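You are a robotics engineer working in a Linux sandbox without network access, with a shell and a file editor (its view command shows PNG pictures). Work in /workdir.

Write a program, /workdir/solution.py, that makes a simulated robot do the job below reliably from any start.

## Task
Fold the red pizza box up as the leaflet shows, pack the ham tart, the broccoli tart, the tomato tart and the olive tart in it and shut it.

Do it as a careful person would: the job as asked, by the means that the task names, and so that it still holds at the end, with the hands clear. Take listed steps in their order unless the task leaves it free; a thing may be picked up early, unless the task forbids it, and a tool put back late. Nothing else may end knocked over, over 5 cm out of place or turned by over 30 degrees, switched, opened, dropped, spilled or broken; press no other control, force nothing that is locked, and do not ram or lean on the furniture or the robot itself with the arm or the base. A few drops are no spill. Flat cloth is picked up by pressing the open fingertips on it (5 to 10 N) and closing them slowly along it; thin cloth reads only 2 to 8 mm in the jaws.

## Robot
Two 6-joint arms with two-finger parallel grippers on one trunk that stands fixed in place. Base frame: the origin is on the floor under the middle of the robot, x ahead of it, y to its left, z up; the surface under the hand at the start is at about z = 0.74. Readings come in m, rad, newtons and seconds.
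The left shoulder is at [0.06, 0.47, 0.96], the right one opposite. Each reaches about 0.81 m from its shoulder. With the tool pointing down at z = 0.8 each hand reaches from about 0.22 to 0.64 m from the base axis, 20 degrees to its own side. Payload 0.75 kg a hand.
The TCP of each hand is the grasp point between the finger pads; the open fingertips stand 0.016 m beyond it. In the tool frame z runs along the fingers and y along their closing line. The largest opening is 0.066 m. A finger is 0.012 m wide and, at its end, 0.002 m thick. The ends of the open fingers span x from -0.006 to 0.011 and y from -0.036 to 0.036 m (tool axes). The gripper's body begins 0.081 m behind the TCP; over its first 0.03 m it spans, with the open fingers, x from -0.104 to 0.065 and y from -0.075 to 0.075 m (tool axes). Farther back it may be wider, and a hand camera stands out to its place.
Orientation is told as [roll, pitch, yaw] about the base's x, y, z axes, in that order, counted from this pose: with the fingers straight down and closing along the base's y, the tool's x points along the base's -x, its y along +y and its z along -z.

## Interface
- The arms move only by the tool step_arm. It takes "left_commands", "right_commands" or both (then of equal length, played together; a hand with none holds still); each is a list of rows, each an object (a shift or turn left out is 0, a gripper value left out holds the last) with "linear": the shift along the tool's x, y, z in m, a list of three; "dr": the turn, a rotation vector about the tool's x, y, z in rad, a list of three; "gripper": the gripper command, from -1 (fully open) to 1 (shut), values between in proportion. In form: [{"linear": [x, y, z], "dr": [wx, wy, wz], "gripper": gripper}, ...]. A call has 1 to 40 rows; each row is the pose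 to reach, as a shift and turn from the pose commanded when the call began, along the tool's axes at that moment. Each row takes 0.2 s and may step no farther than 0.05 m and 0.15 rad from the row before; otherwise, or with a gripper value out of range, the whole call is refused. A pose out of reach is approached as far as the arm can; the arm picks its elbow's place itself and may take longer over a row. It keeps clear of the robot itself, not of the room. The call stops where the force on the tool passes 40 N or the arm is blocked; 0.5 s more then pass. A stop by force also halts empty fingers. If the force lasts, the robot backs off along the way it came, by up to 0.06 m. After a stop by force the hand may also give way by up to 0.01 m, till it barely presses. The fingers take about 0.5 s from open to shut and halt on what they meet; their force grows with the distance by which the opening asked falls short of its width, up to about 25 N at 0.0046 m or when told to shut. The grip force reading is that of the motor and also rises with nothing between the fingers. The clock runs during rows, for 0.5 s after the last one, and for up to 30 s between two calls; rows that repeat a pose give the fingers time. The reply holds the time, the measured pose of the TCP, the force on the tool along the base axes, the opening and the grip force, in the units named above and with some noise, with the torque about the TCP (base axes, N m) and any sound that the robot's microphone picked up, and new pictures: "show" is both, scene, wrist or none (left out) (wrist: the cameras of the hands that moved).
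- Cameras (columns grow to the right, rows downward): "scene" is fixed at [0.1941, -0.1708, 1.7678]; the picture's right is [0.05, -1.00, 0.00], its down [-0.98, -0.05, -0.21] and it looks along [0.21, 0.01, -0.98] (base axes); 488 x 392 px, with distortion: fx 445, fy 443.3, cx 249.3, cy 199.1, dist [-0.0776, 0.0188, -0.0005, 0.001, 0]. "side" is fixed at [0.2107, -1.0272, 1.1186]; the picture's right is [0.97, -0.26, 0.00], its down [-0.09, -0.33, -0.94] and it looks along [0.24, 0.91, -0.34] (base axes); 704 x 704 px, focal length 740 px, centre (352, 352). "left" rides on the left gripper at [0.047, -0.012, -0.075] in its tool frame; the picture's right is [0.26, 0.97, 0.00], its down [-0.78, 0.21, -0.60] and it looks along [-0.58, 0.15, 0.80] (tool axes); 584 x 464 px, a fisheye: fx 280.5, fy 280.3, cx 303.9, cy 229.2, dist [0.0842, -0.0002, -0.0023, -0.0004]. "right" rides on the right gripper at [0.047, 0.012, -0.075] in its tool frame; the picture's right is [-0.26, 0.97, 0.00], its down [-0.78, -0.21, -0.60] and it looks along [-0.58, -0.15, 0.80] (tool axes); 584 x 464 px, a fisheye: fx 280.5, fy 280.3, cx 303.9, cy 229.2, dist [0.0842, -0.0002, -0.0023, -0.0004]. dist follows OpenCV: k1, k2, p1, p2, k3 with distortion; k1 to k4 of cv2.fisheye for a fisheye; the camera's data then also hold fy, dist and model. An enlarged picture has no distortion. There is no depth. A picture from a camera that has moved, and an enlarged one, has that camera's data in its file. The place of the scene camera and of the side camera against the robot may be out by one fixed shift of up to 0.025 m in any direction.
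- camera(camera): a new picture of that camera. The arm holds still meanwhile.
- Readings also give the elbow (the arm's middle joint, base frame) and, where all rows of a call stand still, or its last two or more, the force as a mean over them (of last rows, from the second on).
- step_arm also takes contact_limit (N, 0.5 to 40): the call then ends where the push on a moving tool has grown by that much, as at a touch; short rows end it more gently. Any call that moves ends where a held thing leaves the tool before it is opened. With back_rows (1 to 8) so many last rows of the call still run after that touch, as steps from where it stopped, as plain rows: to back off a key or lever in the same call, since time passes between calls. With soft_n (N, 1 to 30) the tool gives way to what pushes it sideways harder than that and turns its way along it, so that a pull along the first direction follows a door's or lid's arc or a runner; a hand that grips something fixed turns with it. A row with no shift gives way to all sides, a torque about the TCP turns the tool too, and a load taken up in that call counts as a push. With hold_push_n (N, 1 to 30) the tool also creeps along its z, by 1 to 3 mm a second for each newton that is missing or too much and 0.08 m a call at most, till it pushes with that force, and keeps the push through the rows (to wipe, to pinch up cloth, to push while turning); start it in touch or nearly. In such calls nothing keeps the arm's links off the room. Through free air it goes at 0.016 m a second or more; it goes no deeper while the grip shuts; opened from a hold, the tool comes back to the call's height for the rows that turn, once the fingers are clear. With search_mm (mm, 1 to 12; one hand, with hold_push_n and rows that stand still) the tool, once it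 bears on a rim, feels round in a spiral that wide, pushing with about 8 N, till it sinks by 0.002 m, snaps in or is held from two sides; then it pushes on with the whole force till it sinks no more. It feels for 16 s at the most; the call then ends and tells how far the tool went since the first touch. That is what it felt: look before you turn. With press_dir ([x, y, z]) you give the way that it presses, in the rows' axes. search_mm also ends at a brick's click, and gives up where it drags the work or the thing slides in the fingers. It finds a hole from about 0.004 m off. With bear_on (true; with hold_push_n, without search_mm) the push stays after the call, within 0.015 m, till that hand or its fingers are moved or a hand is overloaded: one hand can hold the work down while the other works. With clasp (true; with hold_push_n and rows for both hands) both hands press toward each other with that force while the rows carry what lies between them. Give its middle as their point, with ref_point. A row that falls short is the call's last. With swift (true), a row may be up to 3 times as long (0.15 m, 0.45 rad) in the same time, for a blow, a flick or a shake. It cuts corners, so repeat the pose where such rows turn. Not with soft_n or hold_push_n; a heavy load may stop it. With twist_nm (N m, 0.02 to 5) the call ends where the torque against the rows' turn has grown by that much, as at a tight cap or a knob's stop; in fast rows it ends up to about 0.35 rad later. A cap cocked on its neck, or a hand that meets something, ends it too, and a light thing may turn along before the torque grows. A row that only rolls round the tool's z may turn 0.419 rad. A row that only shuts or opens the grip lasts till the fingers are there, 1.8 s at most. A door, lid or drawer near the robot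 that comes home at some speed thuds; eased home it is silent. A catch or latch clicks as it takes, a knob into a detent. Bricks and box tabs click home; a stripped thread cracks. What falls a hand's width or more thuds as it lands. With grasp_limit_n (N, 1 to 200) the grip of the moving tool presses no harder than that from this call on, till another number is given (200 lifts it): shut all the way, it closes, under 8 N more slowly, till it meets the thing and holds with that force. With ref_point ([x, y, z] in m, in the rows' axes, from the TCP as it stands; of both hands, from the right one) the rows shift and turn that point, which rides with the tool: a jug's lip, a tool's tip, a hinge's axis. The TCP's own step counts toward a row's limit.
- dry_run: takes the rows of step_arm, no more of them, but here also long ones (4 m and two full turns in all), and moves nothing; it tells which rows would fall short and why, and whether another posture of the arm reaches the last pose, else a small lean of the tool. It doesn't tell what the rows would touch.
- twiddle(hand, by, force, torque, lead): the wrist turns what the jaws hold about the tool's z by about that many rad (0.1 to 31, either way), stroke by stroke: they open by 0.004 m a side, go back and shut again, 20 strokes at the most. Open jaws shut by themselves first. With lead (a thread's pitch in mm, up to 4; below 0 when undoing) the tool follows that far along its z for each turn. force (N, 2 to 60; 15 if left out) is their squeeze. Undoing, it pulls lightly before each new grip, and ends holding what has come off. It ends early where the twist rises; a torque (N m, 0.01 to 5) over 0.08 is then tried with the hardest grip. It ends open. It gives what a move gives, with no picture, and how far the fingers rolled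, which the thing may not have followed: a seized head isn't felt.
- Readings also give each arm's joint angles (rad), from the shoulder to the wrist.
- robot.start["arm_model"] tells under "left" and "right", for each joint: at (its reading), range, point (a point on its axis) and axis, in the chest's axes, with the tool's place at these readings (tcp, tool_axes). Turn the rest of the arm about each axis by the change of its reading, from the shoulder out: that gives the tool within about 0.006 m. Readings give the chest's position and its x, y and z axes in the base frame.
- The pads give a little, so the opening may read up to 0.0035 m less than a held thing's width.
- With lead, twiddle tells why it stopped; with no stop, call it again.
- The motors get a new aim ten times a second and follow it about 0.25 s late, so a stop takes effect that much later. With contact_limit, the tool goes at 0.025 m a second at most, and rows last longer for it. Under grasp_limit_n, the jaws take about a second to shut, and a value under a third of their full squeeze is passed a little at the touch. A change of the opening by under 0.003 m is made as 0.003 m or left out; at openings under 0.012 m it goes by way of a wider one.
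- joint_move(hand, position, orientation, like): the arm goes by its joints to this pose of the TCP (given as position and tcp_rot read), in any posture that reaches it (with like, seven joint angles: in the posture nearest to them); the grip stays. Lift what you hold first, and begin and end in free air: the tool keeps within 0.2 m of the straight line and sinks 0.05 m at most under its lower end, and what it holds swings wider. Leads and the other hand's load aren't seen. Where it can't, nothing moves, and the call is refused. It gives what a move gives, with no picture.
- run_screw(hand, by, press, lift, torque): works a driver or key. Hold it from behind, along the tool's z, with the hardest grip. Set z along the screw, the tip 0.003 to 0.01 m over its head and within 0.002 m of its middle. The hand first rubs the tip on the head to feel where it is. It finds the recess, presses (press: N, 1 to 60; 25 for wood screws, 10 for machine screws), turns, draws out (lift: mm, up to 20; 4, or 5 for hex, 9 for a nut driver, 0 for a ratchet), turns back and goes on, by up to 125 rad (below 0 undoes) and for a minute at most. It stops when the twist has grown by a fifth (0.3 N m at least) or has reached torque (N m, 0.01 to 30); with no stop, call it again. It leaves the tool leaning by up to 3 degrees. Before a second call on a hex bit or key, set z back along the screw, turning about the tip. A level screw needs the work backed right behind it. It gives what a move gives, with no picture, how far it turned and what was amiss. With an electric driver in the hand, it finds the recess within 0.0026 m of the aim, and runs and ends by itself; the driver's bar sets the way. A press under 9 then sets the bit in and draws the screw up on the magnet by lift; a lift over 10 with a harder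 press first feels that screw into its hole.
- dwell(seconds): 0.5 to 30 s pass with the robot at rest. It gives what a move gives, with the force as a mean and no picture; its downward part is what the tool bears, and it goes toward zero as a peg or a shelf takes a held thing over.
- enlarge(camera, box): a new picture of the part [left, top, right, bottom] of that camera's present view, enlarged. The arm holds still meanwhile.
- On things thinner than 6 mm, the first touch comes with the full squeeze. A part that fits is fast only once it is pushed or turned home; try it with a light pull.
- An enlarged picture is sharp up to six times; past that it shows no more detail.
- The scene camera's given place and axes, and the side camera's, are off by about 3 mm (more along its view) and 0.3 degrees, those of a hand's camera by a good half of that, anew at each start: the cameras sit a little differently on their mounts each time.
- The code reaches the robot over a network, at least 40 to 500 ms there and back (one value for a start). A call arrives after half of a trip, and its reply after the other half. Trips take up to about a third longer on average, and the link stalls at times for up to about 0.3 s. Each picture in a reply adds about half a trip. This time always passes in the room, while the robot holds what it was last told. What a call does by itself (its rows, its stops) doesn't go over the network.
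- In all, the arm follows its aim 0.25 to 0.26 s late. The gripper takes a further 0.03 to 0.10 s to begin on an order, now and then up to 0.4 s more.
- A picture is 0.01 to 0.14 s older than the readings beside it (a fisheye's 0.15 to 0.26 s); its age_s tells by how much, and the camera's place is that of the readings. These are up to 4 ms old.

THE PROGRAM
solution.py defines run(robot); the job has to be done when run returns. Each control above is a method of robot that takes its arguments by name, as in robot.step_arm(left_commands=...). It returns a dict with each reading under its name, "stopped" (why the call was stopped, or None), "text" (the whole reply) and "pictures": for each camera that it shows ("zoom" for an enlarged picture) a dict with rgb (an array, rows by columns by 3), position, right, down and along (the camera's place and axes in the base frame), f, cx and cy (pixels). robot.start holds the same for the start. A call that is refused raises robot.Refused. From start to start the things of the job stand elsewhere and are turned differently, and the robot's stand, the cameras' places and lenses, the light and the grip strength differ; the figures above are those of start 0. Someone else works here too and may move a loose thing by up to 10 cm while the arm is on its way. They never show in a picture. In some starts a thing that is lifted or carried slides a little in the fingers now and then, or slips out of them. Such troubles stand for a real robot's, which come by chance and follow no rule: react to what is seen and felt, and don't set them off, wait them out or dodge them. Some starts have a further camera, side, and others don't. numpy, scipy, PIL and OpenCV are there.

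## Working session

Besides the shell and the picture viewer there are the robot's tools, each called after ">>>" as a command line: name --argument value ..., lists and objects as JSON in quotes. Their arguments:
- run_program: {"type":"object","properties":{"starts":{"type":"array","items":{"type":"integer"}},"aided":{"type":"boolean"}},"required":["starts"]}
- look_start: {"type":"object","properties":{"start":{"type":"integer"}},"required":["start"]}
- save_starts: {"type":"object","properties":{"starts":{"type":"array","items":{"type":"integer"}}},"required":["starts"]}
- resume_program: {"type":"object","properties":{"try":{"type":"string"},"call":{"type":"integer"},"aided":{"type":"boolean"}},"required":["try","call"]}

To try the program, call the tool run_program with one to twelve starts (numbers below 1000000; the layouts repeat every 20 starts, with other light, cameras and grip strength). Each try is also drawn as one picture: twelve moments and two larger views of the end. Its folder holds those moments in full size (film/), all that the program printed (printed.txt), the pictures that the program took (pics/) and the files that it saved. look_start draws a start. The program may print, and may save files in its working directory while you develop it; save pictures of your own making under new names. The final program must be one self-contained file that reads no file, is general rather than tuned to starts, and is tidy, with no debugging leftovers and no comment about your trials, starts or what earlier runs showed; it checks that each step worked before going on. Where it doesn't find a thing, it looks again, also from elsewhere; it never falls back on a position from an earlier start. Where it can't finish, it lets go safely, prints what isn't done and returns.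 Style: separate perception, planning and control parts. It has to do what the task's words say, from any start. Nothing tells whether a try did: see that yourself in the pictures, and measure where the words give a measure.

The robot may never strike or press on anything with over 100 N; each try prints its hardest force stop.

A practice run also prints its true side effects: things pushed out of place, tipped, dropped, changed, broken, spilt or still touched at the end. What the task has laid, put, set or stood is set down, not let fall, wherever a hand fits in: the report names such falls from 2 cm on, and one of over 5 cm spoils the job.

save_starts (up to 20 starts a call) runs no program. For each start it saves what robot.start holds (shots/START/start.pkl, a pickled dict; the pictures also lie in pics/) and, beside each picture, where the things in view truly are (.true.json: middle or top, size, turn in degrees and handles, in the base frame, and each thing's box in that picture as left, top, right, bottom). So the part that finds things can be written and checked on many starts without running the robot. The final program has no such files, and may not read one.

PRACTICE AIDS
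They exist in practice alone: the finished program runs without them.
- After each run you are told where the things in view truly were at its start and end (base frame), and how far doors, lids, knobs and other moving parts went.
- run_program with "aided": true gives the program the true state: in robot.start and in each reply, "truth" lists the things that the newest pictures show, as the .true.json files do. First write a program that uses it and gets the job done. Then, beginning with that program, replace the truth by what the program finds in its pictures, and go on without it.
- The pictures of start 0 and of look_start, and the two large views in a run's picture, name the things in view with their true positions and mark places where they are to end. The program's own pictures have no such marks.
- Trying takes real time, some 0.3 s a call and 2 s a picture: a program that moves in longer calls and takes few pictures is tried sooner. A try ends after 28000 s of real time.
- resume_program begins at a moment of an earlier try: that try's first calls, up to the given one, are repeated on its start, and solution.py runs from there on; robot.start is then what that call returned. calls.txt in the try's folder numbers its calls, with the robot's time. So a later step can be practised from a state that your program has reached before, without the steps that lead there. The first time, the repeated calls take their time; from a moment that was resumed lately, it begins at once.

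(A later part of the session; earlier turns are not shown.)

>>> run_program --starts '[21,23,26,27,30,31,32,33,34,35,36,38]' --aided true

```text
start 21: the program ran to its end; ended at 2135 s after 872 calls; force stops 3, the hardest at 47 N; side effects: none; picture: runs/068_start21/film.png
truly, at the start (base frame, m): red pizza box middle [0.369, -0.335, 0.741], turned -160.0 degrees; ham tart middle [0.324, 0.122, 0.759], turned -82.0 degrees; red pizza box inside top [0.37, -0.336, 0.743], turned -160.0 degrees; broccoli tart middle [0.331, -0.017, 0.759], turned -22.0 degrees; tomato tart middle [0.492, 0.113, 0.758], turned -86.0 degrees; olive tart middle [0.435, -0.012, 0.759], turned -110.0 degrees; red pizza box front wall middle [0.329, -0.224, 0.741], turned to -0.0 degrees (shut 90.0, open 0.0); red pizza box wall top middle [0.318, -0.196, 0.741], turned to -0.0 degrees (shut 90.0, open 0.0); red pizza box inner wall middle [0.308, -0.168, 0.741], turned to -0.0 degrees (shut 90.0, open 0.0); serving slate middle [0.392, 0.053, 0.744], turned -95.0 degrees; red pizza box left front ear middle [0.435, -0.185, 0.741], turned to -0.0 degrees (shut 90.0, open 0.0); red pizza box left side middle [0.476, -0.296, 0.741], turned to -0.0 degrees (shut 90.0, open 0.0); red pizza box right front ear middle [0.223, -0.263, 0.741], turned to -0.0 degrees (shut 90.0, open 0.0); red pizza box right side middle [0.263, -0.374, 0.741], turned to -0.0 degrees (shut 90.0, open 0.0); box leaflet middle [0.678, -0.226, 0.873], turned -97.0 degrees; red pizza box back wall middle [0.41, -0.446, 0.741], turned to -0.0 degrees (shut 90.0, open 0.0)
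truly, at the end (base frame, m): red pizza box middle [0.394, -0.229, 0.741], turned -179.0 degrees; ham tart middle [0.398, -0.277, 0.754], turned -66.0 degrees; red pizza box inside top [0.394, -0.23, 0.743], turned -179.0 degrees; broccoli tart middle [0.44, -0.231, 0.754], turned -38.0 degrees; tomato tart middle [0.353, -0.234, 0.754], turned -148.0 degrees; olive tart middle [0.397, -0.19, 0.754], turned -35.0 degrees; red pizza box lid middle [0.394, -0.236, 0.791], turned to 94.4 degrees (shut 90.0, open 0.0); red pizza box right back ear middle [0.338, -0.318, 0.768], turned to 89.5 degrees (shut 90.0, open 0.0); red pizza box right lid wing middle [0.312, -0.235, 0.77], turned to 89.9 degrees (shut 90.0, open 0.0); red pizza box back wall middle [0.395, -0.321, 0.768], turned to 87.7 degrees (shut 90.0, open 0.0); red pizza box right side middle [0.307, -0.23, 0.768], turned to 89.6 degrees (shut 90.0, open 0.0); red pizza box wall top middle [0.392, -0.14, 0.795], turned to 78.6 degrees (shut 90.0, open 0.0); red pizza box left back ear middle [0.453, -0.316, 0.768], turned to 89.7 degrees (shut 90.0, open 0.0); small salt pot middle [0.43, 0.36, 0.766], turned 90.0 degrees; red pizza box left lid wing middle [0.476, -0.232, 0.77], turned to 89.9 degrees (shut 90.0, open 0.0); red pizza box right front ear middle [0.335, -0.141, 0.768], turned to 89.6 degrees (shut 90.0, open 0.0)
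truly, parts that move: red pizza box front wall turns from 90 (shut) to 0 (open) degrees: -0 at the start, -0.1 to 92.5 on the way, 89.6 at the end; red pizza box wall top turns from 90 (shut) to 0 (open) degrees: -0 at the start, -0 to 80.6 on the way, 78.6 at the end; red pizza box inner wall turns from 90 (shut) to 0 (open) degrees: -0 at the start, -0.1 to 155.4 on the way, 100.4 at the end; red pizza box left front ear turns from 90 (shut) to 0 (open) degrees: -0 at the start, -27.9 to 135.1 on the way, 89.6 at the end; red pizza box left side turns from 90 (shut) to 0 (open) degrees: -0 at the start, -0 to 146.8 on the way, 89.7 at the end; red pizza box right front ear turns from 90 (shut) to 0 (open) degrees: -0 at the start, -33.7 to 136.5 on the way, 89.6 at the end; red pizza box right side turns from 90 (shut) to 0 (open) degrees: -0 at the start, -0 to 148.1 on the way, 89.6 at the end; red pizza box back wall turns from 90 (shut) to 0 (open) degrees: -0 at the start, -0.4 to 90.5 on the way, 87.7 at the end

start 23: the program ran to its end; ended at 2542 s after 1027 calls; force stops 0; side effects: none; picture: runs/068_start23/film.png
truly, at the start (base frame, m): red pizza box middle [0.409, -0.199, 0.741], turned 141.0 degrees; ham tart middle [0.411, 0.237, 0.759], turned 84.0 degrees; red pizza box inside top [0.408, -0.201, 0.743], turned 141.0 degrees; broccoli tart middle [0.388, 0.155, 0.759], turned -5.0 degrees; tomato tart middle [0.499, 0.227, 0.759], turned -136.0 degrees; olive tart middle [0.457, 0.129, 0.759], turned -88.0 degrees; red pizza box right side middle [0.321, -0.128, 0.741], turned to 0.0 degrees (shut 90.0, open 0.0); red pizza box back wall middle [0.335, -0.292, 0.741], turned to -0.0 degrees (shut 90.0, open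 0.0); red pizza box front wall middle [0.483, -0.107, 0.741], turned to -0.0 degrees (shut 90.0, open 0.0); red pizza box right back ear middle [0.247, -0.22, 0.741], turned to 0.0 degrees (shut 90.0, open 0.0); red pizza box right front ear middle [0.395, -0.037, 0.741], turned to -0.0 degrees (shut 90.0, open 0.0); red pizza box left side middle [0.497, -0.27, 0.741], turned to -0.0 degrees (shut 90.0, open 0.0); red pizza box wall top middle [0.502, -0.084, 0.741], turned to -0.0 degrees (shut 90.0, open 0.0); red pizza box inner wall middle [0.52, -0.061, 0.741], turned to -0.0 degrees (shut 90.0, open 0.0); red pizza box left back ear middle [0.424, -0.362, 0.741], turned to 0.0 degrees (shut 90.0, open 0.0); red pizza box left front ear middle [0.571, -0.178, 0.741], turned to -0.0 degrees (shut 90.0, open 0.0)
truly, at the end (base frame, m): red pizza box middle [0.387, -0.213, 0.741], turned -179.0 degrees; ham tart middle [0.39, -0.269, 0.754], turned -52.0 degrees; red pizza box inside top [0.387, -0.215, 0.743], turned -179.0 degrees; broccoli tart middle [0.438, -0.22, 0.754], turned -35.0 degrees; tomato tart middle [0.346, -0.222, 0.754], turned 149.0 degrees; olive tart middle [0.39, -0.179, 0.754], turned -130.0 degrees; red pizza box lid middle [0.387, -0.22, 0.791], turned to 94.5 degrees (shut 90.0, open 0.0); red pizza box right back ear middle [0.331, -0.302, 0.768], turned to 89.5 degrees (shut 90.0, open 0.0); red pizza box back wall middle [0.388, -0.306, 0.768], turned to 87.7 degrees (shut 90.0, open 0.0); red pizza box right lid wing middle [0.305, -0.219, 0.77], turned to 90.1 degrees (shut 90.0, open 0.0); red pizza box right side middle [0.3, -0.214, 0.768], turned to 89.7 degrees (shut 90.0, open 0.0); red pizza box left back ear middle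 [0.445, -0.3, 0.768], turned to 89.5 degrees (shut 90.0, open 0.0); red pizza box wall top middle [0.385, -0.124, 0.795], turned to 78.3 degrees (shut 90.0, open 0.0); red pizza box left lid wing middle [0.469, -0.216, 0.77], turned to 90.2 degrees (shut 90.0, open 0.0); red pizza box left side middle [0.473, -0.212, 0.768], turned to 89.7 degrees (shut 90.0, open 0.0); red pizza box right front ear middle [0.328, -0.125, 0.768], turned to 89.6 degrees (shut 90.0, open 0.0)
truly, parts that move: red pizza box right side turns from 90 (shut) to 0 (open) degrees: 0 at the start, 0 to 146.6 on the way, 89.7 at the end; red pizza box back wall turns from 90 (shut) to 0 (open) degrees: -0 at the start, -1.9 to 90.5 on the way, 87.7 at the end; red pizza box front wall turns from 90 (shut) to 0 (open) degrees: -0 at the start, -0 to 90.5 on the way, 89.6 at the end; red pizza box right back ear turns from 90 (shut) to 0 (open) degrees: 0 at the start, -27.9 to 139.7 on the way, 89.5 at the end; red pizza box right front ear turns from 90 (shut) to 0 (open) degrees: -0 at the start, -27.9 to 141.4 on the way, 89.6 at the end; red pizza box left side turns from 90 (shut) to 0 (open) degrees: -0 at the start, -0 to 142.2 on the way, 89.7 at the end; red pizza box wall top turns from 90 (shut) to 0 (open) degrees: -0 at the start, -0 to 80.2 on the way, 78.3 at the end; red pizza box inner wall turns from 90 (shut) to 0 (open) degrees: -0 at the start, -0 to 154.9 on the way, 100.8 at the end

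start 26: the program ran to its end; ended at 2047 s after 891 calls; force stops 0; side effects: none; picture: runs/068_start26/film.png
truly, at the start (base frame, m): red pizza box middle [0.377, -0.198, 0.741], turned 161.0 degrees; ham tart middle [0.485, 0.225, 0.757], turned 81.0 degrees; red pizza box inside top [0.377, -0.199, 0.743], turned 161.0 degrees; broccoli tart middle [0.414, 0.097, 0.759], turned 148.0 degrees; tomato tart middle [0.545, 0.157, 0.759], turned -108.0 degrees; olive tart middle [0.5, 0.079, 0.759], turned -72.0 degrees; serving slate middle [0.466, 0.131, 0.744], turned -102.0 degrees; red pizza box right side middle [0.27, -0.161, 0.741], turned to 0.0 degrees (shut 90.0, open 0.0); red pizza box right front ear middle [0.309, -0.05, 0.741], turned to -0.0 degrees (shut 90.0, open 0.0); red pizza box front wall middle [0.416, -0.086, 0.741], turned to -0.0 degrees (shut 90.0, open 0.0); red pizza box wall top middle [0.426, -0.058, 0.741], turned to -0.0 degrees (shut 90.0, open 0.0); red pizza box right back ear middle [0.232, -0.272, 0.741], turned to 0.0 degrees (shut 90.0, open 0.0); red pizza box inner wall middle [0.435, -0.03, 0.741], turned to -0.0 degrees (shut 90.0, open 0.0); red pizza box back wall middle [0.339, -0.309, 0.741], turned to -0.0 degrees (shut 90.0, open 0.0); red pizza box left side middle [0.484, -0.235, 0.741], turned to -0.0 degrees (shut 90.0, open 0.0); red pizza box left front ear middle [0.523, -0.123, 0.741], turned to -0.0 degrees (shut 90.0, open 0.0)
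truly, at the end (base frame, m): red pizza box middle [0.385, -0.201, 0.741], turned -180.0 degrees; ham tart middle [0.389, -0.251, 0.754], turned 108.0 degrees; red pizza box inside top [0.385, -0.203, 0.743], turned -180.0 degrees; broccoli tart middle [0.433, -0.205, 0.754], turned 117.0 degrees; tomato tart middle [0.343, -0.204, 0.754], turned -122.0 degrees; olive tart middle [0.389, -0.168, 0.754], turned -116.0 degrees; red pizza box lid middle [0.385, -0.208, 0.791], turned to 94.4 degrees (shut 90.0, open 0.0); red pizza box right back ear middle [0.328, -0.29, 0.768], turned to 89.6 degrees (shut 90.0, open 0.0); red pizza box back wall middle [0.385, -0.294, 0.768], turned to 87.7 degrees (shut 90.0, open 0.0); red pizza box right lid wing middle [0.302, -0.206, 0.77], turned to 88.3 degrees (shut 90.0, open 0.0); red pizza box right side middle [0.298, -0.201, 0.768], turned to 89.7 degrees (shut 90.0, open 0.0); red pizza box left back ear middle [0.442, -0.29, 0.768], turned to 89.6 degrees (shut 90.0, open 0.0); red pizza box wall top middle [0.385, -0.113, 0.795], turned to 78.8 degrees (shut 90.0, open 0.0); red pizza box left lid wing middle [0.467, -0.205, 0.77], turned to 90.4 degrees (shut 90.0, open 0.0); red pizza box right front ear middle [0.327, -0.113, 0.768], turned to 89.6 degrees (shut 90.0, open 0.0); red pizza box left side middle [0.472, -0.201, 0.768], turned to 89.7 degrees (shut 90.0, open 0.0)
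truly, parts that move: red pizza box right side turns from 90 (shut) to 0 (open) degrees: 0 at the start, 0 to 148.6 on the way, 89.7 at the end; red pizza box right front ear turns from 90 (shut) to 0 (open) degrees: -0 at the start, -35.6 to 135.4 on the way, 89.6 at the end; red pizza box front wall turns from 90 (shut) to 0 (open) degrees: -0 at the start, -0 to 90.5 on the way, 89.6 at the end; red pizza box wall top turns from 90 (shut) to 0 (open) degrees: -0 at the start, -2.4 to 80.7 on the way, 78.8 at the end; red pizza box right back ear turns from 90 (shut) to 0 (open) degrees: 0 at the start, -35.5 to 139 on the way, 89.6 at the end; red pizza box inner wall turns from 90 (shut) to 0 (open) degrees: -0 at the start, -0.1 to 155 on the way, 100.3 at the end; red pizza box back wall turns from 90 (shut) to 0 (open) degrees: -0 at the start, -1.8 to 90.5 on the way, 87.7 at the end; red pizza box left side turns from 90 (shut) to 0 (open) degrees: -0 at the start, -0 to 147.3 on the way, 89.7 at the end

start 27: the program ran to its end; ended at 2004 s after 881 calls; force stops 1, the hardest at 40 N; side effects: none; picture: runs/068_start27/film.png
truly, at the start (base frame, m): red pizza box middle [0.333, -0.194, 0.741], turned -161.0 degrees; ham tart middle [0.333, 0.275, 0.756], turned -79.0 degrees; red pizza box inside top [0.334, -0.196, 0.743], turned -161.0 degrees; broccoli tart middle [0.313, 0.161, 0.756], turned 135.0 degrees; tomato tart middle [0.473, 0.232, 0.759], turned -140.0 degrees; olive tart middle [0.482, 0.107, 0.759], turned 163.0 degrees; red pizza box front wall middle [0.294, -0.083, 0.741], turned to -0.0 degrees (shut 90.0, open 0.0); red pizza box wall top middle [0.284, -0.054, 0.741], turned to -0.0 degrees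 (shut 90.0, open 0.0); red pizza box left front ear middle [0.401, -0.046, 0.741], turned to -0.0 degrees (shut 90.0, open 0.0); red pizza box inner wall middle [0.275, -0.027, 0.741], turned to -0.0 degrees (shut 90.0, open 0.0); red pizza box left side middle [0.44, -0.157, 0.741], turned to 0.0 degrees (shut 90.0, open 0.0); red pizza box right front ear middle [0.188, -0.12, 0.741], turned to -0.0 degrees (shut 90.0, open 0.0); red pizza box right side middle [0.226, -0.232, 0.741], turned to 0.0 degrees (shut 90.0, open 0.0); red pizza box back wall middle [0.372, -0.306, 0.741], turned to -0.0 degrees (shut 90.0, open 0.0); red pizza box left back ear middle [0.478, -0.268, 0.741], turned to 0.0 degrees (shut 90.0, open 0.0); serving slate middle [0.422, 0.196, 0.744], turned -100.0 degrees
truly, at the end (base frame, m): red pizza box middle [0.397, -0.231, 0.741], turned 180.0 degrees; ham tart middle [0.395, -0.277, 0.754], turned 152.0 degrees; red pizza box inside top [0.397, -0.233, 0.743], turned 180.0 degrees; broccoli tart middle [0.442, -0.234, 0.754], turned 105.0 degrees; tomato tart middle [0.396, -0.192, 0.754], turned 85.0 degrees; olive tart middle [0.354, -0.235, 0.754], turned 120.0 degrees; red pizza box lid middle [0.397, -0.238, 0.791], turned to 94.4 degrees (shut 90.0, open 0.0); red pizza box right back ear middle [0.339, -0.32, 0.768], turned to 89.6 degrees (shut 90.0, open 0.0); red pizza box right lid wing middle [0.314, -0.235, 0.77], turned to 88.6 degrees (shut 90.0, open 0.0); red pizza box right side middle [0.31, -0.231, 0.768], turned to 89.7 degrees (shut 90.0, open 0.0); red pizza box back wall middle [0.397, -0.324, 0.768], turned to 87.7 degrees (shut 90.0, open 0.0); red pizza box wall top middle [0.397, -0.143, 0.795], turned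 to 79.3 degrees (shut 90.0, open 0.0); red pizza box left back ear middle [0.454, -0.32, 0.768], turned to 89.5 degrees (shut 90.0, open 0.0); red pizza box right front ear middle [0.34, -0.143, 0.768], turned to 89.6 degrees (shut 90.0, open 0.0); red pizza box left lid wing middle [0.479, -0.236, 0.77], turned to 90.7 degrees (shut 90.0, open 0.0); serving slate middle [0.421, 0.196, 0.744], turned -100.0 degrees
truly, parts that move: red pizza box front wall turns from 90 (shut) to 0 (open) degrees: -0 at the start, -0.1 to 93.6 on the way, 89.6 at the end; red pizza box wall top turns from 90 (shut) to 0 (open) degrees: -0 at the start, -2.4 to 81.2 on the way, 79.3 at the end; red pizza box left front ear turns from 90 (shut) to 0 (open) degrees: -0 at the start, -27.8 to 134.1 on the way, 89.6 at the end; red pizza box inner wall turns from 90 (shut) to 0 (open) degrees: -0 at the start, -0 to 155.1 on the way, 99.8 at the end; red pizza box left side turns from 90 (shut) to 0 (open) degrees: 0 at the start, 0 to 148.1 on the way, 89.7 at the end; red pizza box right front ear turns from 90 (shut) to 0 (open) degrees: -0 at the start, -27.9 to 141.7 on the way, 89.6 at the end; red pizza box right side turns from 90 (shut) to 0 (open) degrees: 0 at the start, 0 to 146.8 on the way, 89.7 at the end; red pizza box back wall turns from 90 (shut) to 0 (open) degrees: -0 at the start, -0.2 to 90.5 on the way, 87.7 at the end

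start 30: the program ran to its end; ended at 2346 s after 1005 calls; force stops 3, the hardest at 47 N; side effects: none; picture: runs/068_start30/film.png
truly, at the start (base frame, m): red pizza box middle [0.332, -0.176, 0.741], turned -155.0 degrees; ham tart middle [0.314, 0.185, 0.757], turned -21.0 degrees; red pizza box inside top [0.333, -0.178, 0.743], turned -155.0 degrees; broccoli tart middle [0.367, 0.058, 0.759], turned 55.0 degrees; tomato tart middle [0.439, 0.223, 0.759], turned -65.0 degrees; olive tart middle [0.484, 0.068, 0.759], turned 179.0 degrees; serving slate middle [0.41, 0.135, 0.744], turned -90.0 degrees; red pizza box front wall middle [0.282, -0.069, 0.741], turned to -0.0 degrees (shut 90.0, open 0.0); red pizza box left front ear middle [0.384, -0.022, 0.741], turned to -0.0 degrees (shut 90.0, open 0.0); red pizza box left side middle [0.434, -0.128, 0.741], turned to 0.0 degrees (shut 90.0, open 0.0); red pizza box right side middle [0.23, -0.224, 0.741], turned to 0.0 degrees (shut 90.0, open 0.0); red pizza box wall top middle [0.269, -0.042, 0.741], turned to -0.0 degrees (shut 90.0, open 0.0); red pizza box back wall middle [0.382, -0.283, 0.741], turned to -0.0 degrees (shut 90.0, open 0.0); red pizza box right front ear middle [0.18, -0.118, 0.741], turned to -0.0 degrees (shut 90.0, open 0.0); red pizza box inner wall middle [0.256, -0.016, 0.741], turned to -0.0 degrees (shut 90.0, open 0.0); red pizza box left back ear middle [0.484, -0.234, 0.741], turned to 0.0 degrees (shut 90.0, open 0.0)
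truly, at the end (base frame, m): red pizza box middle [0.388, -0.209, 0.741], turned 178.0 degrees; ham tart middle [0.386, -0.255, 0.754], turned 13.0 degrees; red pizza box inside top [0.387, -0.211, 0.743], turned 178.0 degrees; broccoli tart middle [0.429, -0.216, 0.754], turned 25.0 degrees; tomato tart middle [0.345, -0.214, 0.754], turned -101.0 degrees; olive tart middle [0.388, -0.176, 0.754], turned 147.0 degrees; red pizza box lid middle [0.387, -0.216, 0.791], turned to 94.3 degrees (shut 90.0, open 0.0); red pizza box right back ear middle [0.327, -0.296, 0.768], turned to 89.5 degrees (shut 90.0, open 0.0); red pizza box back wall middle [0.385, -0.301, 0.768], turned to 87.9 degrees (shut 90.0, open 0.0); red pizza box right lid wing middle [0.307, -0.211, 0.77], turned to 93.2 degrees (shut 90.0, open 0.0); red pizza box right side middle [0.301, -0.206, 0.768], turned to 89.6 degrees (shut 90.0, open 0.0); red pizza box left back ear middle [0.442, -0.299, 0.768], turned to 89.5 degrees (shut 90.0, open 0.0); red pizza box wall top middle [0.39, -0.121, 0.795], turned to 79.2 degrees (shut 90.0, open 0.0); red pizza box left lid wing middle [0.47, -0.216, 0.77], turned to 88.1 degrees (shut 90.0, open 0.0); red pizza box left side middle [0.474, -0.212, 0.768], turned to 89.6 degrees (shut 90.0, open 0.0); red pizza box right front ear middle [0.333, -0.119, 0.768], turned to 89.6 degrees (shut 90.0, open 0.0)
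truly, parts that move: red pizza box front wall turns from 90 (shut) to 0 (open) degrees: -0 at the start, -0.1 to 92.1 on the way, 89.6 at the end; red pizza box left front ear turns from 90 (shut) to 0 (open) degrees: -0 at the start, -26.4 to 133.2 on the way, 89.6 at the end; red pizza box left side turns from 90 (shut) to 0 (open) degrees: 0 at the start, 0 to 147.2 on the way, 89.6 at the end; red pizza box right side turns from 90 (shut) to 0 (open) degrees: 0 at the start, 0 to 146.8 on the way, 89.6 at the end; red pizza box wall top turns from 90 (shut) to 0 (open) degrees: -0 at the start, -5.4 to 80.7 on the way, 79.2 at the end; red pizza box back wall turns from 90 (shut) to 0 (open) degrees: -0 at the start, -0.4 to 90.5 on the way, 87.9 at the end; red pizza box right front ear turns from 90 (shut) to 0 (open) degrees: -0 at the start, -27.9 to 140.3 on the way, 89.6 at the end; red pizza box inner wall turns from 90 (shut) to 0 (open) degrees: -0 at the start, -6.5 to 155.3 on the way, 99.9 at the end

start 31: the program ran to its end; ended at 1847 s after 834 calls; force stops 1, the hardest at 46 N; side effects: none; picture: runs/068_start31/film.png
truly, at the start (base frame, m): red pizza box middle [0.447, -0.181, 0.741], turned 158.0 degrees; ham tart middle [0.406, 0.245, 0.759], turned -76.0 degrees; red pizza box inside top [0.446, -0.183, 0.743], turned 158.0 degrees; broccoli tart middle [0.423, 0.16, 0.759], turned 168.0 degrees; tomato tart middle [0.542, 0.201, 0.759], turned -85.0 degrees; olive tart middle [0.542, 0.089, 0.759], turned -22.0 degrees; serving slate middle [0.476, 0.16, 0.744], turned -98.0 degrees; red pizza box right side middle [0.342, -0.139, 0.741], turned to -0.0 degrees (shut 90.0, open 0.0); red pizza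 box right front ear middle [0.386, -0.03, 0.741], turned to -0.0 degrees (shut 90.0, open 0.0); red pizza box right back ear middle [0.298, -0.248, 0.741], turned to 0.0 degrees (shut 90.0, open 0.0); red pizza box front wall middle [0.491, -0.071, 0.741], turned to -0.0 degrees (shut 90.0, open 0.0); red pizza box wall top middle [0.502, -0.044, 0.741], turned to -0.0 degrees (shut 90.0, open 0.0); red pizza box back wall middle [0.402, -0.291, 0.741], turned to -0.0 degrees (shut 90.0, open 0.0); red pizza box inner wall middle [0.513, -0.016, 0.741], turned to -0.0 degrees (shut 90.0, open 0.0); red pizza box left side middle [0.551, -0.224, 0.741], turned to -0.0 degrees (shut 90.0, open 0.0); red pizza box left front ear middle [0.595, -0.115, 0.741], turned to -0.0 degrees (shut 90.0, open 0.0)
truly, at the end (base frame, m): red pizza box middle [0.371, -0.202, 0.741], turned -171.0 degrees; ham tart middle [0.378, -0.253, 0.754], turned 151.0 degrees; red pizza box inside top [0.372, -0.203, 0.743], turned -171.0 degrees; broccoli tart middle [0.416, -0.202, 0.754], turned 138.0 degrees; tomato tart middle [0.327, -0.215, 0.754], turned -146.0 degrees; olive tart middle [0.368, -0.17, 0.754], turned -56.0 degrees; red pizza box lid middle [0.372, -0.209, 0.791], turned to 94.4 degrees (shut 90.0, open 0.0); red pizza box right back ear middle [0.329, -0.298, 0.768], turned to 89.5 degrees (shut 90.0, open 0.0); red pizza box back wall middle [0.386, -0.293, 0.768], turned to 87.7 degrees (shut 90.0, open 0.0); red pizza box right lid wing middle [0.293, -0.219, 0.77], turned to 94.5 degrees (shut 90.0, open 0.0); red pizza box right side middle [0.286, -0.216, 0.768], turned to 89.7 degrees (shut 90.0, open 0.0); red pizza box left back ear middle [0.442, -0.28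, 0.768], turned to 89.6 degrees (shut 90.0, open 0.0); red pizza box wall top middle [0.357, -0.114, 0.795], turned to 79.4 degrees (shut 90.0, open 0.0); red pizza box left lid wing middle [0.453, -0.193, 0.77], turned to 89.7 degrees (shut 90.0, open 0.0); red pizza box left side middle [0.457, -0.188, 0.768], turned to 89.7 degrees (shut 90.0, open 0.0); red pizza box right front ear middle [0.3, -0.124, 0.768], turned to 89.6 degrees (shut 90.0, open 0.0)
truly, parts that move: red pizza box right side turns from 90 (shut) to 0 (open) degrees: -0 at the start, -0 to 146.7 on the way, 89.7 at the end; red pizza box right front ear turns from 90 (shut) to 0 (open) degrees: -0 at the start, -27.9 to 135.8 on the way, 89.6 at the end; red pizza box right back ear turns from 90 (shut) to 0 (open) degrees: 0 at the start, -27.9 to 139.2 on the way, 89.5 at the end; red pizza box front wall turns from 90 (shut) to 0 (open) degrees: -0 at the start, -0.3 to 90.5 on the way, 89.6 at the end; red pizza box wall top turns from 90 (shut) to 0 (open) degrees: -0 at the start, -0 to 81.1 on the way, 79.4 at the end; red pizza box back wall turns from 90 (shut) to 0 (open) degrees: -0 at the start, -1.1 to 90.5 on the way, 87.7 at the end; red pizza box inner wall turns from 90 (shut) to 0 (open) degrees: -0 at the start, -0 to 155.1 on the way, 99.7 at the end; red pizza box left side turns from 90 (shut) to 0 (open) degrees: -0 at the start, -0 to 148 on the way, 89.7 at the end

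start 32: the program ran to its end; ended at 1992 s after 912 calls; force stops 0; side effects: none; picture: runs/068_start32/film.png
truly, at the start (base frame, m): red pizza box middle [0.407, -0.288, 0.741], turned 167.0 degrees; ham tart middle [0.339, 0.176, 0.759], turned -39.0 degrees; red pizza box inside top [0.407, -0.29, 0.743], turned 167.0 degrees; broccoli tart middle [0.335, 0.057, 0.759], turned -66.0 degrees; tomato tart middle [0.455, 0.131, 0.759], turned -133.0 degrees; olive tart middle [0.451, 0.043, 0.759], turned -63.0 degrees; serving slate middle [0.409, 0.089, 0.744], turned -93.0 degrees; red pizza box right front ear middle [0.324, -0.148, 0.741], turned to -0.0 degrees (shut 90.0, open 0.0); red pizza box right side middle [0.297, -0.262, 0.741], turned to -0.0 degrees (shut 90.0, open 0.0); red pizza box front wall middle [0.434, -0.173, 0.741], turned to -0.0 degrees (shut 90.0, open 0.0); red pizza box inner wall middle [0.448, -0.115, 0.741], turned to -0.0 degrees (shut 90.0, open 0.0); red pizza box wall top middle [0.441, -0.144, 0.741], turned to -0.0 degrees (shut 90.0, open 0.0); red pizza box left front ear middle [0.544, -0.199, 0.741], turned to -0.0 degrees (shut 90.0, open 0.0); red pizza box left side middle [0.517, -0.314, 0.741], turned to -0.0 degrees (shut 90.0, open 0.0); red pizza box right back ear middle [0.27, -0.376, 0.741], turned to 0.0 degrees (shut 90.0, open 0.0); red pizza box back wall middle [0.38, -0.403, 0.741], turned to -0.0 degrees (shut 90.0, open 0.0)
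truly, at the end (base frame, m): red pizza box middle [0.385, -0.213, 0.741], turned 180.0 degrees; ham tart middle [0.39, -0.269, 0.754], turned -158.0 degrees; red pizza box inside top [0.385, -0.215, 0.743], turned 180.0 degrees; broccoli tart middle [0.432, -0.221, 0.754], turned -82.0 degrees; tomato tart middle [0.346, -0.221, 0.754], turned 153.0 degrees; olive tart middle [0.391, -0.18, 0.754], turned -108.0 degrees; red pizza box lid middle [0.385, -0.219, 0.791], turned to 92.6 degrees (shut 90.0, open 0.0); red pizza box right back ear middle [0.327, -0.301, 0.768], turned to 89.6 degrees (shut 90.0, open 0.0); red pizza box back wall middle [0.384, -0.305, 0.768], turned to 89.6 degrees (shut 90.0, open 0.0); red pizza box right lid wing middle [0.304, -0.215, 0.77], turned to 92.9 degrees (shut 90.0, open 0.0); red pizza box right side middle [0.298, -0.213, 0.768], turned to 89.5 degrees (shut 90.0, open 0.0); red pizza box left back ear middle [0.441, -0.302, 0.768], turned to 89.6 degrees (shut 90.0, open 0.0); red pizza box wall top middle [0.385, -0.125, 0.795], turned to 79.5 degrees (shut 90.0, open 0.0); red pizza box left lid wing middle [0.466, -0.217, 0.77], turned to 91.4 degrees (shut 90.0, open 0.0); red pizza box left side middle [0.471, -0.214, 0.768], turned to 89.5 degrees (shut 90.0, open 0.0); red pizza box right front ear middle [0.328, -0.124, 0.768], turned to 89.6 degrees (shut 90.0, open 0.0)
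truly, parts that move: red pizza box right front ear turns from 90 (shut) to 0 (open) degrees: -0 at the start, -27.9 to 134 on the way, 89.6 at the end; red pizza box right side turns from 90 (shut) to 0 (open) degrees: -0 at the start, -0 to 146.6 on the way, 89.5 at the end; red pizza box front wall turns from 90 (shut) to 0 (open) degrees: -0 at the start, -0.1 to 90.5 on the way, 89.6 at the end; red pizza box inner wall turns from 90 (shut) to 0 (open) degrees: -0 at the start, -0 to 155.2 on the way, 99.6 at the end; red pizza box wall top turns from 90 (shut) to 0 (open) degrees: -0 at the start, -2.4 to 81.5 on the way, 79.5 at the end; red pizza box left front ear turns from 90 (shut) to 0 (open) degrees: -0 at the start, -28.9 to 137.1 on the way, 89.6 at the end; red pizza box left side turns from 90 (shut) to 0 (open) degrees: -0 at the start, -0 to 148.5 on the way, 89.5 at the end; red pizza box right back ear turns from 90 (shut) to 0 (open) degrees: 0 at the start, -27.9 to 139.1 on the way, 89.6 at the end

start 33: the program ran to its end; ended at 2043 s after 866 calls; force stops 4, the hardest at 43 N; side effects: none; picture: runs/068_start33/film.png
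truly, at the start (base frame, m): red pizza box middle [0.372, -0.349, 0.741], turned -162.0 degrees; ham tart middle [0.396, 0.18, 0.759], turned -138.0 degrees; red pizza box inside top [0.372, -0.35, 0.743], turned -162.0 degrees; broccoli tart middle [0.322, 0.083, 0.758], turned 23.0 degrees; tomato tart middle [0.507, 0.16, 0.759], turned -53.0 degrees; olive tart middle [0.491, 0.022, 0.759], turned 83.0 degrees; red pizza box front wall middle [0.335, -0.236, 0.741], turned to -0.0 degrees (shut 90.0, open 0.0); red pizza box wall top middle [0.325, -0.208, 0.741], turned to -0.0 degrees (shut 90.0, open 0.0); red pizza box inner wall middle [0.316, -0.18, 0.741], turned to -0.0 degrees (shut 90.0, open 0.0); red pizza box left front ear middle [0.442, -0.202, 0.741], turned to -0.0 degrees (shut 90.0, open 0.0); red pizza box right front ear middle [0.228, -0.272, 0.741], turned to -0.0 degrees (shut 90.0, open 0.0); serving slate middle [0.43, 0.11, 0.744], turned -109.0 degrees; red pizza box left side middle [0.479, -0.313, 0.741], turned to -0.0 degrees (shut 90.0, open 0.0); red pizza box right side middle [0.264, -0.384, 0.741], turned to -0.0 degrees (shut 90.0, open 0.0); box leaflet middle [0.673, -0.238, 0.873], turned -95.0 degrees; red pizza box back wall middle [0.408, -0.461, 0.741], turned to -0.0 degrees (shut 90.0, open 0.0)
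truly, at the end (base frame, m): red pizza box middle [0.392, -0.211, 0.741], turned 178.0 degrees; ham tart middle [0.395, -0.26, 0.754], turned 94.0 degrees; red pizza box inside top [0.392, -0.212, 0.743], turned 178.0 degrees; broccoli tart middle [0.441, -0.219, 0.754], turned -9.0 degrees; tomato tart middle [0.353, -0.214, 0.754], turned -128.0 degrees; olive tart middle [0.398, -0.176, 0.754], turned 35.0 degrees; red pizza box lid middle [0.392, -0.218, 0.791], turned to 94.4 degrees (shut 90.0, open 0.0); red pizza box right back ear middle [0.332, -0.297, 0.768], turned to 89.5 degrees (shut 90.0, open 0.0); red pizza box back wall middle [0.389, -0.303, 0.768], turned to 87.7 degrees (shut 90.0, open 0.0); red pizza box right lid wing middle [0.31, -0.212, 0.77], turned to 89.5 degrees (shut 90.0, open 0.0); red pizza box right side middle [0.305, -0.208, 0.768], turned to 89.7 degrees (shut 90.0, open 0.0); red pizza box left back ear middle [0.446, -0.301, 0.768], turned to 89.5 degrees (shut 90.0, open 0.0); red pizza box wall top middle [0.395, -0.122, 0.795], turned to 78.6 degrees (shut 90.0, open 0.0); red pizza box left lid wing middle [0.473, -0.217, 0.77], turned to 91.5 degrees (shut 90.0, open 0.0); red pizza box left side middle [0.479, -0.213, 0.768], turned to 89.7 degrees (shut 90.0, open 0.0); red pizza box right front ear middle [0.337, -0.12, 0.768], turned to 89.6 degrees (shut 90.0, open 0.0)
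truly, parts that move: red pizza box front wall turns from 90 (shut) to 0 (open) degrees: -0 at the start, -0.1 to 94 on the way, 89.6 at the end; red pizza box wall top turns from 90 (shut) to 0 (open) degrees: -0 at the start, -0 to 80.7 on the way, 78.6 at the end; red pizza box inner wall turns from 90 (shut) to 0 (open) degrees: -0 at the start, -0 to 154.8 on the way, 100.5 at the end; red pizza box left front ear turns from 90 (shut) to 0 (open) degrees: -0 at the start, -48.5 to 137 on the way, 89.6 at the end; red pizza box right front ear turns from 90 (shut) to 0 (open) degrees: -0 at the start, -34 to 135.2 on the way, 89.6 at the end; red pizza box left side turns from 90 (shut) to 0 (open) degrees: -0 at the start, -0 to 151.9 on the way, 89.7 at the end; red pizza box right side turns from 90 (shut) to 0 (open) degrees: -0 at the start, -0 to 148.2 on the way, 89.7 at the end; red pizza box back wall turns from 90 (shut) to 0 (open) degrees: -0 at the start, -0.5 to 90.5 on the way, 87.7 at the end

start 34: the program ran to its end; ended at 2071 s after 891 calls; force stops 1, the hardest at 40 N; side effects: none; picture: runs/068_start34/film.png
truly, at the start (base frame, m): red pizza box middle [0.416, -0.191, 0.741], turned 141.0 degrees; ham tart middle [0.415, 0.287, 0.759], turned 120.0 degrees; red pizza box inside top [0.415, -0.192, 0.743], turned 141.0 degrees; broccoli tart middle [0.377, 0.121, 0.759], turned -17.0 degrees; tomato tart middle [0.537, 0.225, 0.759], turned 13.0 degrees; olive tart middle [0.521, 0.095, 0.758], turned 141.0 degrees; red pizza box right side middle [0.328, -0.119, 0.741], turned to 0.0 degrees (shut 90.0, open 0.0); serving slate middle [0.458, 0.199, 0.744], turned -97.0 degrees; red pizza box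 right back ear middle [0.254, -0.21, 0.741], turned to 0.0 degrees (shut 90.0, open 0.0); red pizza box right front ear middle [0.403, -0.028, 0.741], turned to -0.0 degrees (shut 90.0, open 0.0); red pizza box back wall middle [0.341, -0.282, 0.741], turned to -0.0 degrees (shut 90.0, open 0.0); red pizza box front wall middle [0.491, -0.099, 0.741], turned to -0.0 degrees (shut 90.0, open 0.0); red pizza box wall top middle [0.51, -0.076, 0.741], turned to -0.0 degrees (shut 90.0, open 0.0); red pizza box inner wall middle [0.528, -0.053, 0.741], turned to -0.0 degrees (shut 90.0, open 0.0); red pizza box left side middle [0.504, -0.262, 0.741], turned to -0.0 degrees (shut 90.0, open 0.0); red pizza box right lid wing middle [0.188, -0.308, 0.741], turned to 0.0 degrees (shut 90.0, open 0.0)
truly, at the end (base frame, m): red pizza box middle [0.388, -0.207, 0.741], turned -180.0 degrees; ham tart middle [0.391, -0.26, 0.754], turned 135.0 degrees; red pizza box inside top [0.388, -0.209, 0.743], turned -180.0 degrees; broccoli tart middle [0.434, -0.214, 0.754], turned -48.0 degrees; tomato tart middle [0.349, -0.217, 0.754], turned -63.0 degrees; olive tart middle [0.391, -0.174, 0.754], turned 82.0 degrees; red pizza box lid middle [0.388, -0.214, 0.791], turned to 94.4 degrees (shut 90.0, open 0.0); red pizza box right back ear middle [0.331, -0.295, 0.768], turned to 89.5 degrees (shut 90.0, open 0.0); red pizza box back wall middle [0.388, -0.3, 0.768], turned to 87.7 degrees (shut 90.0, open 0.0); red pizza box right lid wing middle [0.307, -0.211, 0.77], turned to 90.9 degrees (shut 90.0, open 0.0); red pizza box right side middle [0.302, -0.207, 0.768], turned to 89.7 degrees (shut 90.0, open 0.0); red pizza box left back ear middle [0.446, -0.295, 0.768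], turned to 89.5 degrees (shut 90.0, open 0.0); red pizza box wall top middle [0.388, -0.118, 0.795], turned to 80.0 degrees (shut 90.0, open 0.0); red pizza box left lid wing middle [0.471, -0.211, 0.77], turned to 88.1 degrees (shut 90.0, open 0.0); red pizza box left side middle [0.475, -0.207, 0.768], turned to 89.7 degrees (shut 90.0, open 0.0); red pizza box right front ear middle [0.331, -0.118, 0.768], turned to 89.6 degrees (shut 90.0, open 0.0)
truly, parts that move: red pizza box right side turns from 90 (shut) to 0 (open) degrees: 0 at the start, 0 to 151.6 on the way, 89.7 at the end; red pizza box right back ear turns from 90 (shut) to 0 (open) degrees: 0 at the start, -47.2 to 138.3 on the way, 89.5 at the end; red pizza box right front ear turns from 90 (shut) to 0 (open) degrees: -0 at the start, -47.2 to 134.4 on the way, 89.6 at the end; red pizza box back wall turns from 90 (shut) to 0 (open) degrees: -0 at the start, -1.4 to 90.5 on the way, 87.7 at the end; red pizza box front wall turns from 90 (shut) to 0 (open) degrees: -0 at the start, -0.1 to 94 on the way, 89.6 at the end; red pizza box wall top turns from 90 (shut) to 0 (open) degrees: -0 at the start, -4.2 to 82 on the way, 80 at the end; red pizza box inner wall turns from 90 (shut) to 0 (open) degrees: -0 at the start, -0 to 155.1 on the way, 99.1 at the end; red pizza box left side turns from 90 (shut) to 0 (open) degrees: -0 at the start, -0 to 148 on the way, 89.7 at the end

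start 35: the program ran to its end; ended at 1906 s after 789 calls; force stops 1, the hardest at 52 N; side effects: none; picture: runs/068_start35/film.png
truly, at the start (base frame, m): red pizza box middle [0.367, -0.241, 0.741], turned -168.0 degrees; ham tart middle [0.343, 0.24, 0.758], turned -11.0 degrees; red pizza box inside top [0.367, -0.243, 0.743], turned -168.0 degrees; broccoli tart middle [0.346, 0.074, 0.759], turned 71.0 degrees; tomato tart middle [0.462, 0.191, 0.759], turned 85.0 degrees; olive tart middle [0.438, 0.084, 0.759], turned -69.0 degrees; red pizza box front wall middle [0.343, -0.126, 0.741], turned to -0.0 degrees (shut 90.0, open 0.0); red pizza box wall top middle [0.336, -0.096, 0.741], turned to -0.0 degrees (shut 90.0, open 0.0); red pizza box inner wall middle [0.33, -0.068, 0.741], turned to -0.0 degrees (shut 90.0, open 0.0); red pizza box right front ear middle [0.232, -0.149, 0.741], turned to -0.0 degrees (shut 90.0, open 0.0); red pizza box left front ear middle [0.453, -0.103, 0.741], turned to -0.0 degrees (shut 90.0, open 0.0); red pizza box right side middle [0.256, -0.265, 0.741], turned to 0.0 degrees (shut 90.0, open 0.0); red pizza box left side middle [0.477, -0.218, 0.741], turned to 0.0 degrees (shut 90.0, open 0.0); serving slate middle [0.402, 0.135, 0.744], turned -99.0 degrees; red pizza box back wall middle [0.391, -0.357, 0.741], turned to -0.0 degrees (shut 90.0, open 0.0); red pizza box right back ear middle [0.28, -0.38, 0.741], turned to 0.0 degrees (shut 90.0, open 0.0)
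truly, at the end (base frame, m): red pizza box middle [0.38, -0.228, 0.741], turned -180.0 degrees; ham tart middle [0.382, -0.279, 0.754], turned -146.0 degrees; red pizza box inside top [0.38, -0.23, 0.743], turned -180.0 degrees; broccoli tart middle [0.423, -0.233, 0.754], turned 41.0 degrees; tomato tart middle [0.339, -0.234, 0.754], turned -34.0 degrees; olive tart middle [0.381, -0.186, 0.754], turned -25.0 degrees; red pizza box lid middle [0.38, -0.235, 0.791], turned to 94.4 degrees (shut 90.0, open 0.0); red pizza box right back ear middle [0.323, -0.317, 0.768], turned to 89.6 degrees (shut 90.0, open 0.0); red pizza box right lid wing middle [0.297, -0.233, 0.77], turned to 89.1 degrees (shut 90.0, open 0.0); red pizza box back wall middle [0.381, -0.321, 0.768], turned to 87.8 degrees (shut 90.0, open 0.0); red pizza box right side middle [0.293, -0.229, 0.768], turned to 89.6 degrees (shut 90.0, open 0.0); red pizza box wall top middle [0.379, -0.14, 0.795], turned to 78.7 degrees (shut 90.0, open 0.0); red pizza box left back ear middle [0.438, -0.316, 0.768], turned to 89.6 degrees (shut 90.0, open 0.0); red pizza box left lid wing middle [0.461, -0.232, 0.77], turned to 92.5 degrees (shut 90.0, open 0.0); red pizza box right front ear middle [0.322, -0.14, 0.768], turned to 89.6 degrees (shut 90.0, open 0.0); red pizza box inner wall middle [0.379, -0.144, 0.77], turned to 100.4 degrees (shut 90.0, open 0.0)
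truly, parts that move: red pizza box front wall turns from 90 (shut) to 0 (open) degrees: -0 at the start, -0.1 to 93 on the way, 89.6 at the end; red pizza box wall top turns from 90 (shut) to 0 (open) degrees: -0 at the start, -0.5 to 80.4 on the way, 78.7 at the end; red pizza box inner wall turns from 90 (shut) to 0 (open) degrees: -0 at the start, -0 to 155.5 on the way, 100.4 at the end; red pizza box right front ear turns from 90 (shut) to 0 (open) degrees: -0 at the start, -29 to 135.7 on the way, 89.6 at the end; red pizza box left front ear turns from 90 (shut) to 0 (open) degrees: -0 at the start, -28.1 to 136.2 on the way, 89.6 at the end; red pizza box right side turns from 90 (shut) to 0 (open) degrees: 0 at the start, 0 to 147.1 on the way, 89.6 at the end; red pizza box left side turns from 90 (shut) to 0 (open) degrees: 0 at the start, 0 to 148.3 on the way, 89.6 at the end; red pizza box back wall turns from 90 (shut) to 0 (open) degrees: -0 at the start, -0.2 to 90.5 on the way, 87.8 at the end

start 36: the program ran to its end; ended at 2105 s after 837 calls; force stops 0; side effects: none; picture: runs/068_start36/film.png
truly, at the start (base frame, m): red pizza box middle [0.419, -0.224, 0.741], turned 166.0 degrees; ham tart middle [0.411, 0.108, 0.759], turned 107.0 degrees; red pizza box inside top [0.418, -0.226, 0.743], turned 166.0 degrees; broccoli tart middle [0.418, 0.011, 0.759], turned -1.0 degrees; tomato tart middle [0.576, 0.159, 0.757], turned -110.0 degrees; olive tart middle [0.576, 0.024, 0.758], turned -46.0 degrees; serving slate middle [0.485, 0.109, 0.744], turned -83.0 degrees; red pizza box inner wall middle [0.46, -0.052, 0.741], turned to -0.0 degrees (shut 90.0, open 0.0); red pizza box right side middle [0.309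, -0.198, 0.741], turned to 0.0 degrees (shut 90.0, open 0.0); red pizza box right front ear middle [0.336, -0.084, 0.741], turned to -0.0 degrees (shut 90.0, open 0.0); red pizza box wall top middle [0.453, -0.08, 0.741], turned to -0.0 degrees (shut 90.0, open 0.0); red pizza box front wall middle [0.446, -0.109, 0.741], turned to -0.0 degrees (shut 90.0, open 0.0); red pizza box right back ear middle [0.281, -0.312, 0.741], turned to 0.0 degrees (shut 90.0, open 0.0); small salt pot middle [0.53, 0.41, 0.766], turned 90.0 degrees; red pizza box back wall middle [0.391, -0.339, 0.741], turned to -0.0 degrees (shut 90.0, open 0.0); red pizza box left side middle [0.529, -0.251, 0.741], turned to 0.0 degrees (shut 90.0, open 0.0)
truly, at the end (base frame, m): red pizza box middle [0.38, -0.208, 0.741], turned 180.0 degrees; ham tart middle [0.38, -0.262, 0.754], turned -14.0 degrees; red pizza box inside top [0.38, -0.209, 0.743], turned 180.0 degrees; broccoli tart middle [0.423, -0.216, 0.754], turned -19.0 degrees; tomato tart middle [0.338, -0.219, 0.754], turned 175.0 degrees; olive tart middle [0.382, -0.176, 0.754], turned -79.0 degrees; red pizza box lid middle [0.38, -0.215, 0.791], turned to 94.5 degrees (shut 90.0, open 0.0); red pizza box right back ear middle [0.322, -0.296, 0.768], turned to 89.5 degrees (shut 90.0, open 0.0); red pizza box back wall middle [0.38, -0.3, 0.768], turned to 87.7 degrees (shut 90.0, open 0.0); red pizza box right lid wing middle [0.298, -0.212, 0.77], turned to 89.8 degrees (shut 90.0, open 0.0); red pizza box right side middle [0.293, -0.208, 0.768], turned to 89.7 degrees (shut 90.0, open 0.0); red pizza box left back ear middle [0.437, -0.296, 0.768], turned to 89.5 degrees (shut 90.0, open 0.0); red pizza box wall top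 middle [0.38, -0.119, 0.795], turned to 78.9 degrees (shut 90.0, open 0.0); red pizza box left lid wing middle [0.462, -0.212, 0.77], turned to 88.4 degrees (shut 90.0, open 0.0); red pizza box left side middle [0.467, -0.208, 0.768], turned to 89.7 degrees (shut 90.0, open 0.0); red pizza box right front ear middle [0.323, -0.119, 0.768], turned to 89.6 degrees (shut 90.0, open 0.0)
truly, parts that move: red pizza box inner wall turns from 90 (shut) to 0 (open) degrees: -0 at the start, -0 to 155.4 on the way, 100.2 at the end; red pizza box right side turns from 90 (shut) to 0 (open) degrees: 0 at the start, 0 to 148.5 on the way, 89.7 at the end; red pizza box right front ear turns from 90 (shut) to 0 (open) degrees: -0 at the start, -35.1 to 136.2 on the way, 89.6 at the end; red pizza box wall top turns from 90 (shut) to 0 (open) degrees: -0 at the start, -3 to 80.6 on the way, 78.9 at the end; red pizza box front wall turns from 90 (shut) to 0 (open) degrees: -0 at the start, -0.1 to 92.8 on the way, 89.6 at the end; red pizza box right back ear turns from 90 (shut) to 0 (open) degrees: 0 at the start, -35.1 to 137.9 on the way, 89.5 at the end; red pizza box back wall turns from 90 (shut) to 0 (open) degrees: -0 at the start, -1.1 to 90.5 on the way, 87.7 at the end; red pizza box left side turns from 90 (shut) to 0 (open) degrees: 0 at the start, 0 to 147.9 on the way, 89.7 at the end

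start 38: the program ran to its end; ended at 2014 s after 849 calls; force stops 2, the hardest at 49 N; side effects: none; picture: runs/068_start38/film.png
truly, at the start (base frame, m): red pizza box middle [0.406, -0.196, 0.741], turned 178.0 degrees; ham tart middle [0.364, 0.28, 0.758], turned -86.0 degrees; red pizza box inside top [0.405, -0.198, 0.743], turned 178.0 degrees; broccoli tart middle [0.376, 0.154, 0.759], turned 13.0 degrees; tomato tart middle [0.502, 0.262, 0.759], turned 40.0 degrees; olive tart middle [0.542, 0.165, 0.759], turned 97.0 degrees; serving slate middle [0.451, 0.196, 0.744], turned -83.0 degrees; red pizza box right front ear middle [0.296, -0.075, 0.741], turned to -0.0 degrees (shut 90.0, open 0.0); red pizza box inner wall middle [0.411, -0.018, 0.741], turned to -0.0 degrees (shut 90.0, open 0.0); red pizza box wall top middle [0.41, -0.048, 0.741], turned to -0.0 degrees (shut 90.0, open 0.0); red pizza box right side middle [0.292, -0.193, 0.741], turned to 0.0 degrees (shut 90.0, open 0.0); red pizza box front wall middle [0.409, -0.078, 0.741], turned to -0.0 degrees (shut 90.0, open 0.0); red pizza box left front ear middle [0.522, -0.082, 0.741], turned to -0.0 degrees (shut 90.0, open 0.0); red pizza box right back ear middle [0.289, -0.31, 0.741], turned to 0.0 degrees (shut 90.0, open 0.0); red pizza box left side middle [0.519, -0.199, 0.741], turned to 0.0 degrees (shut 90.0, open 0.0); red pizza box back wall middle [0.402, -0.314, 0.741], turned to -0.0 degrees (shut 90.0, open 0.0)
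truly, at the end (base frame, m): red pizza box middle [0.393, -0.221, 0.741], turned 178.0 degrees; ham tart middle [0.392, -0.27, 0.754], turned -85.0 degrees; red pizza box inside top [0.393, -0.223, 0.743], turned 178.0 degrees; broccoli tart middle [0.437, -0.23, 0.754], turned -20.0 degrees; tomato tart middle [0.351, -0.229, 0.754], turned -35.0 degrees; olive tart middle [0.394, -0.187, 0.754], turned 34.0 degrees; red pizza box lid middle [0.393, -0.229, 0.791], turned to 94.4 degrees (shut 90.0, open 0.0); red pizza box right back ear middle [0.333, -0.308, 0.768], turned to 89.5 degrees (shut 90.0, open 0.0); red pizza box back wall middle [0.39, -0.314, 0.768], turned to 87.7 degrees (shut 90.0, open 0.0); red pizza box right lid wing middle [0.311, -0.223, 0.77], turned to 90.0 degrees (shut 90.0, open 0.0); red pizza box right side middle [0.307, -0.219, 0.768], turned to 89.7 degrees (shut 90.0, open 0.0); red pizza box left back ear middle [0.448, -0.312, 0.768], turned to 89.7 degrees (shut 90.0, open 0.0); red pizza box wall top middle [0.396, -0.133, 0.795], turned to 79.0 degrees (shut 90.0, open 0.0); red pizza box left lid wing middle [0.475, -0.229, 0.77], turned to 91.6 degrees (shut 90.0, open 0.0); red pizza box left side middle [0.48, -0.224, 0.768], turned to 89.7 degrees (shut 90.0, open 0.0); red pizza box right front ear middle [0.339, -0.131, 0.768], turned to 89.6 degrees (shut 90.0, open 0.0)
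truly, parts that move: red pizza box right front ear turns from 90 (shut) to 0 (open) degrees: -0 at the start, -39.1 to 137.5 on the way, 89.6 at the end; red pizza box inner wall turns from 90 (shut) to 0 (open) degrees: -0 at the start, -0.3 to 155.5 on the way, 100.1 at the end; red pizza box wall top turns from 90 (shut) to 0 (open) degrees: -0 at the start, -0.1 to 80.9 on the way, 79 at the end; red pizza box right side turns from 90 (shut) to 0 (open) degrees: 0 at the start, 0 to 149.4 on the way, 89.7 at the end; red pizza box front wall turns from 90 (shut) to 0 (open) degrees: -0 at the start, -0.1 to 90.6 on the way, 89.6 at the end; red pizza box left front ear turns from 90 (shut) to 0 (open) degrees: -0 at the start, -22.3 to 131.4 on the way, 89.6 at the end; red pizza box right back ear turns from 90 (shut) to 0 (open) degrees: 0 at the start, -39 to 138 on the way, 89.5 at the end; red pizza box left side turns from 90 (shut) to 0 (open) degrees: 0 at the start, 0 to 145.8 on the way, 89.7 at the end
```

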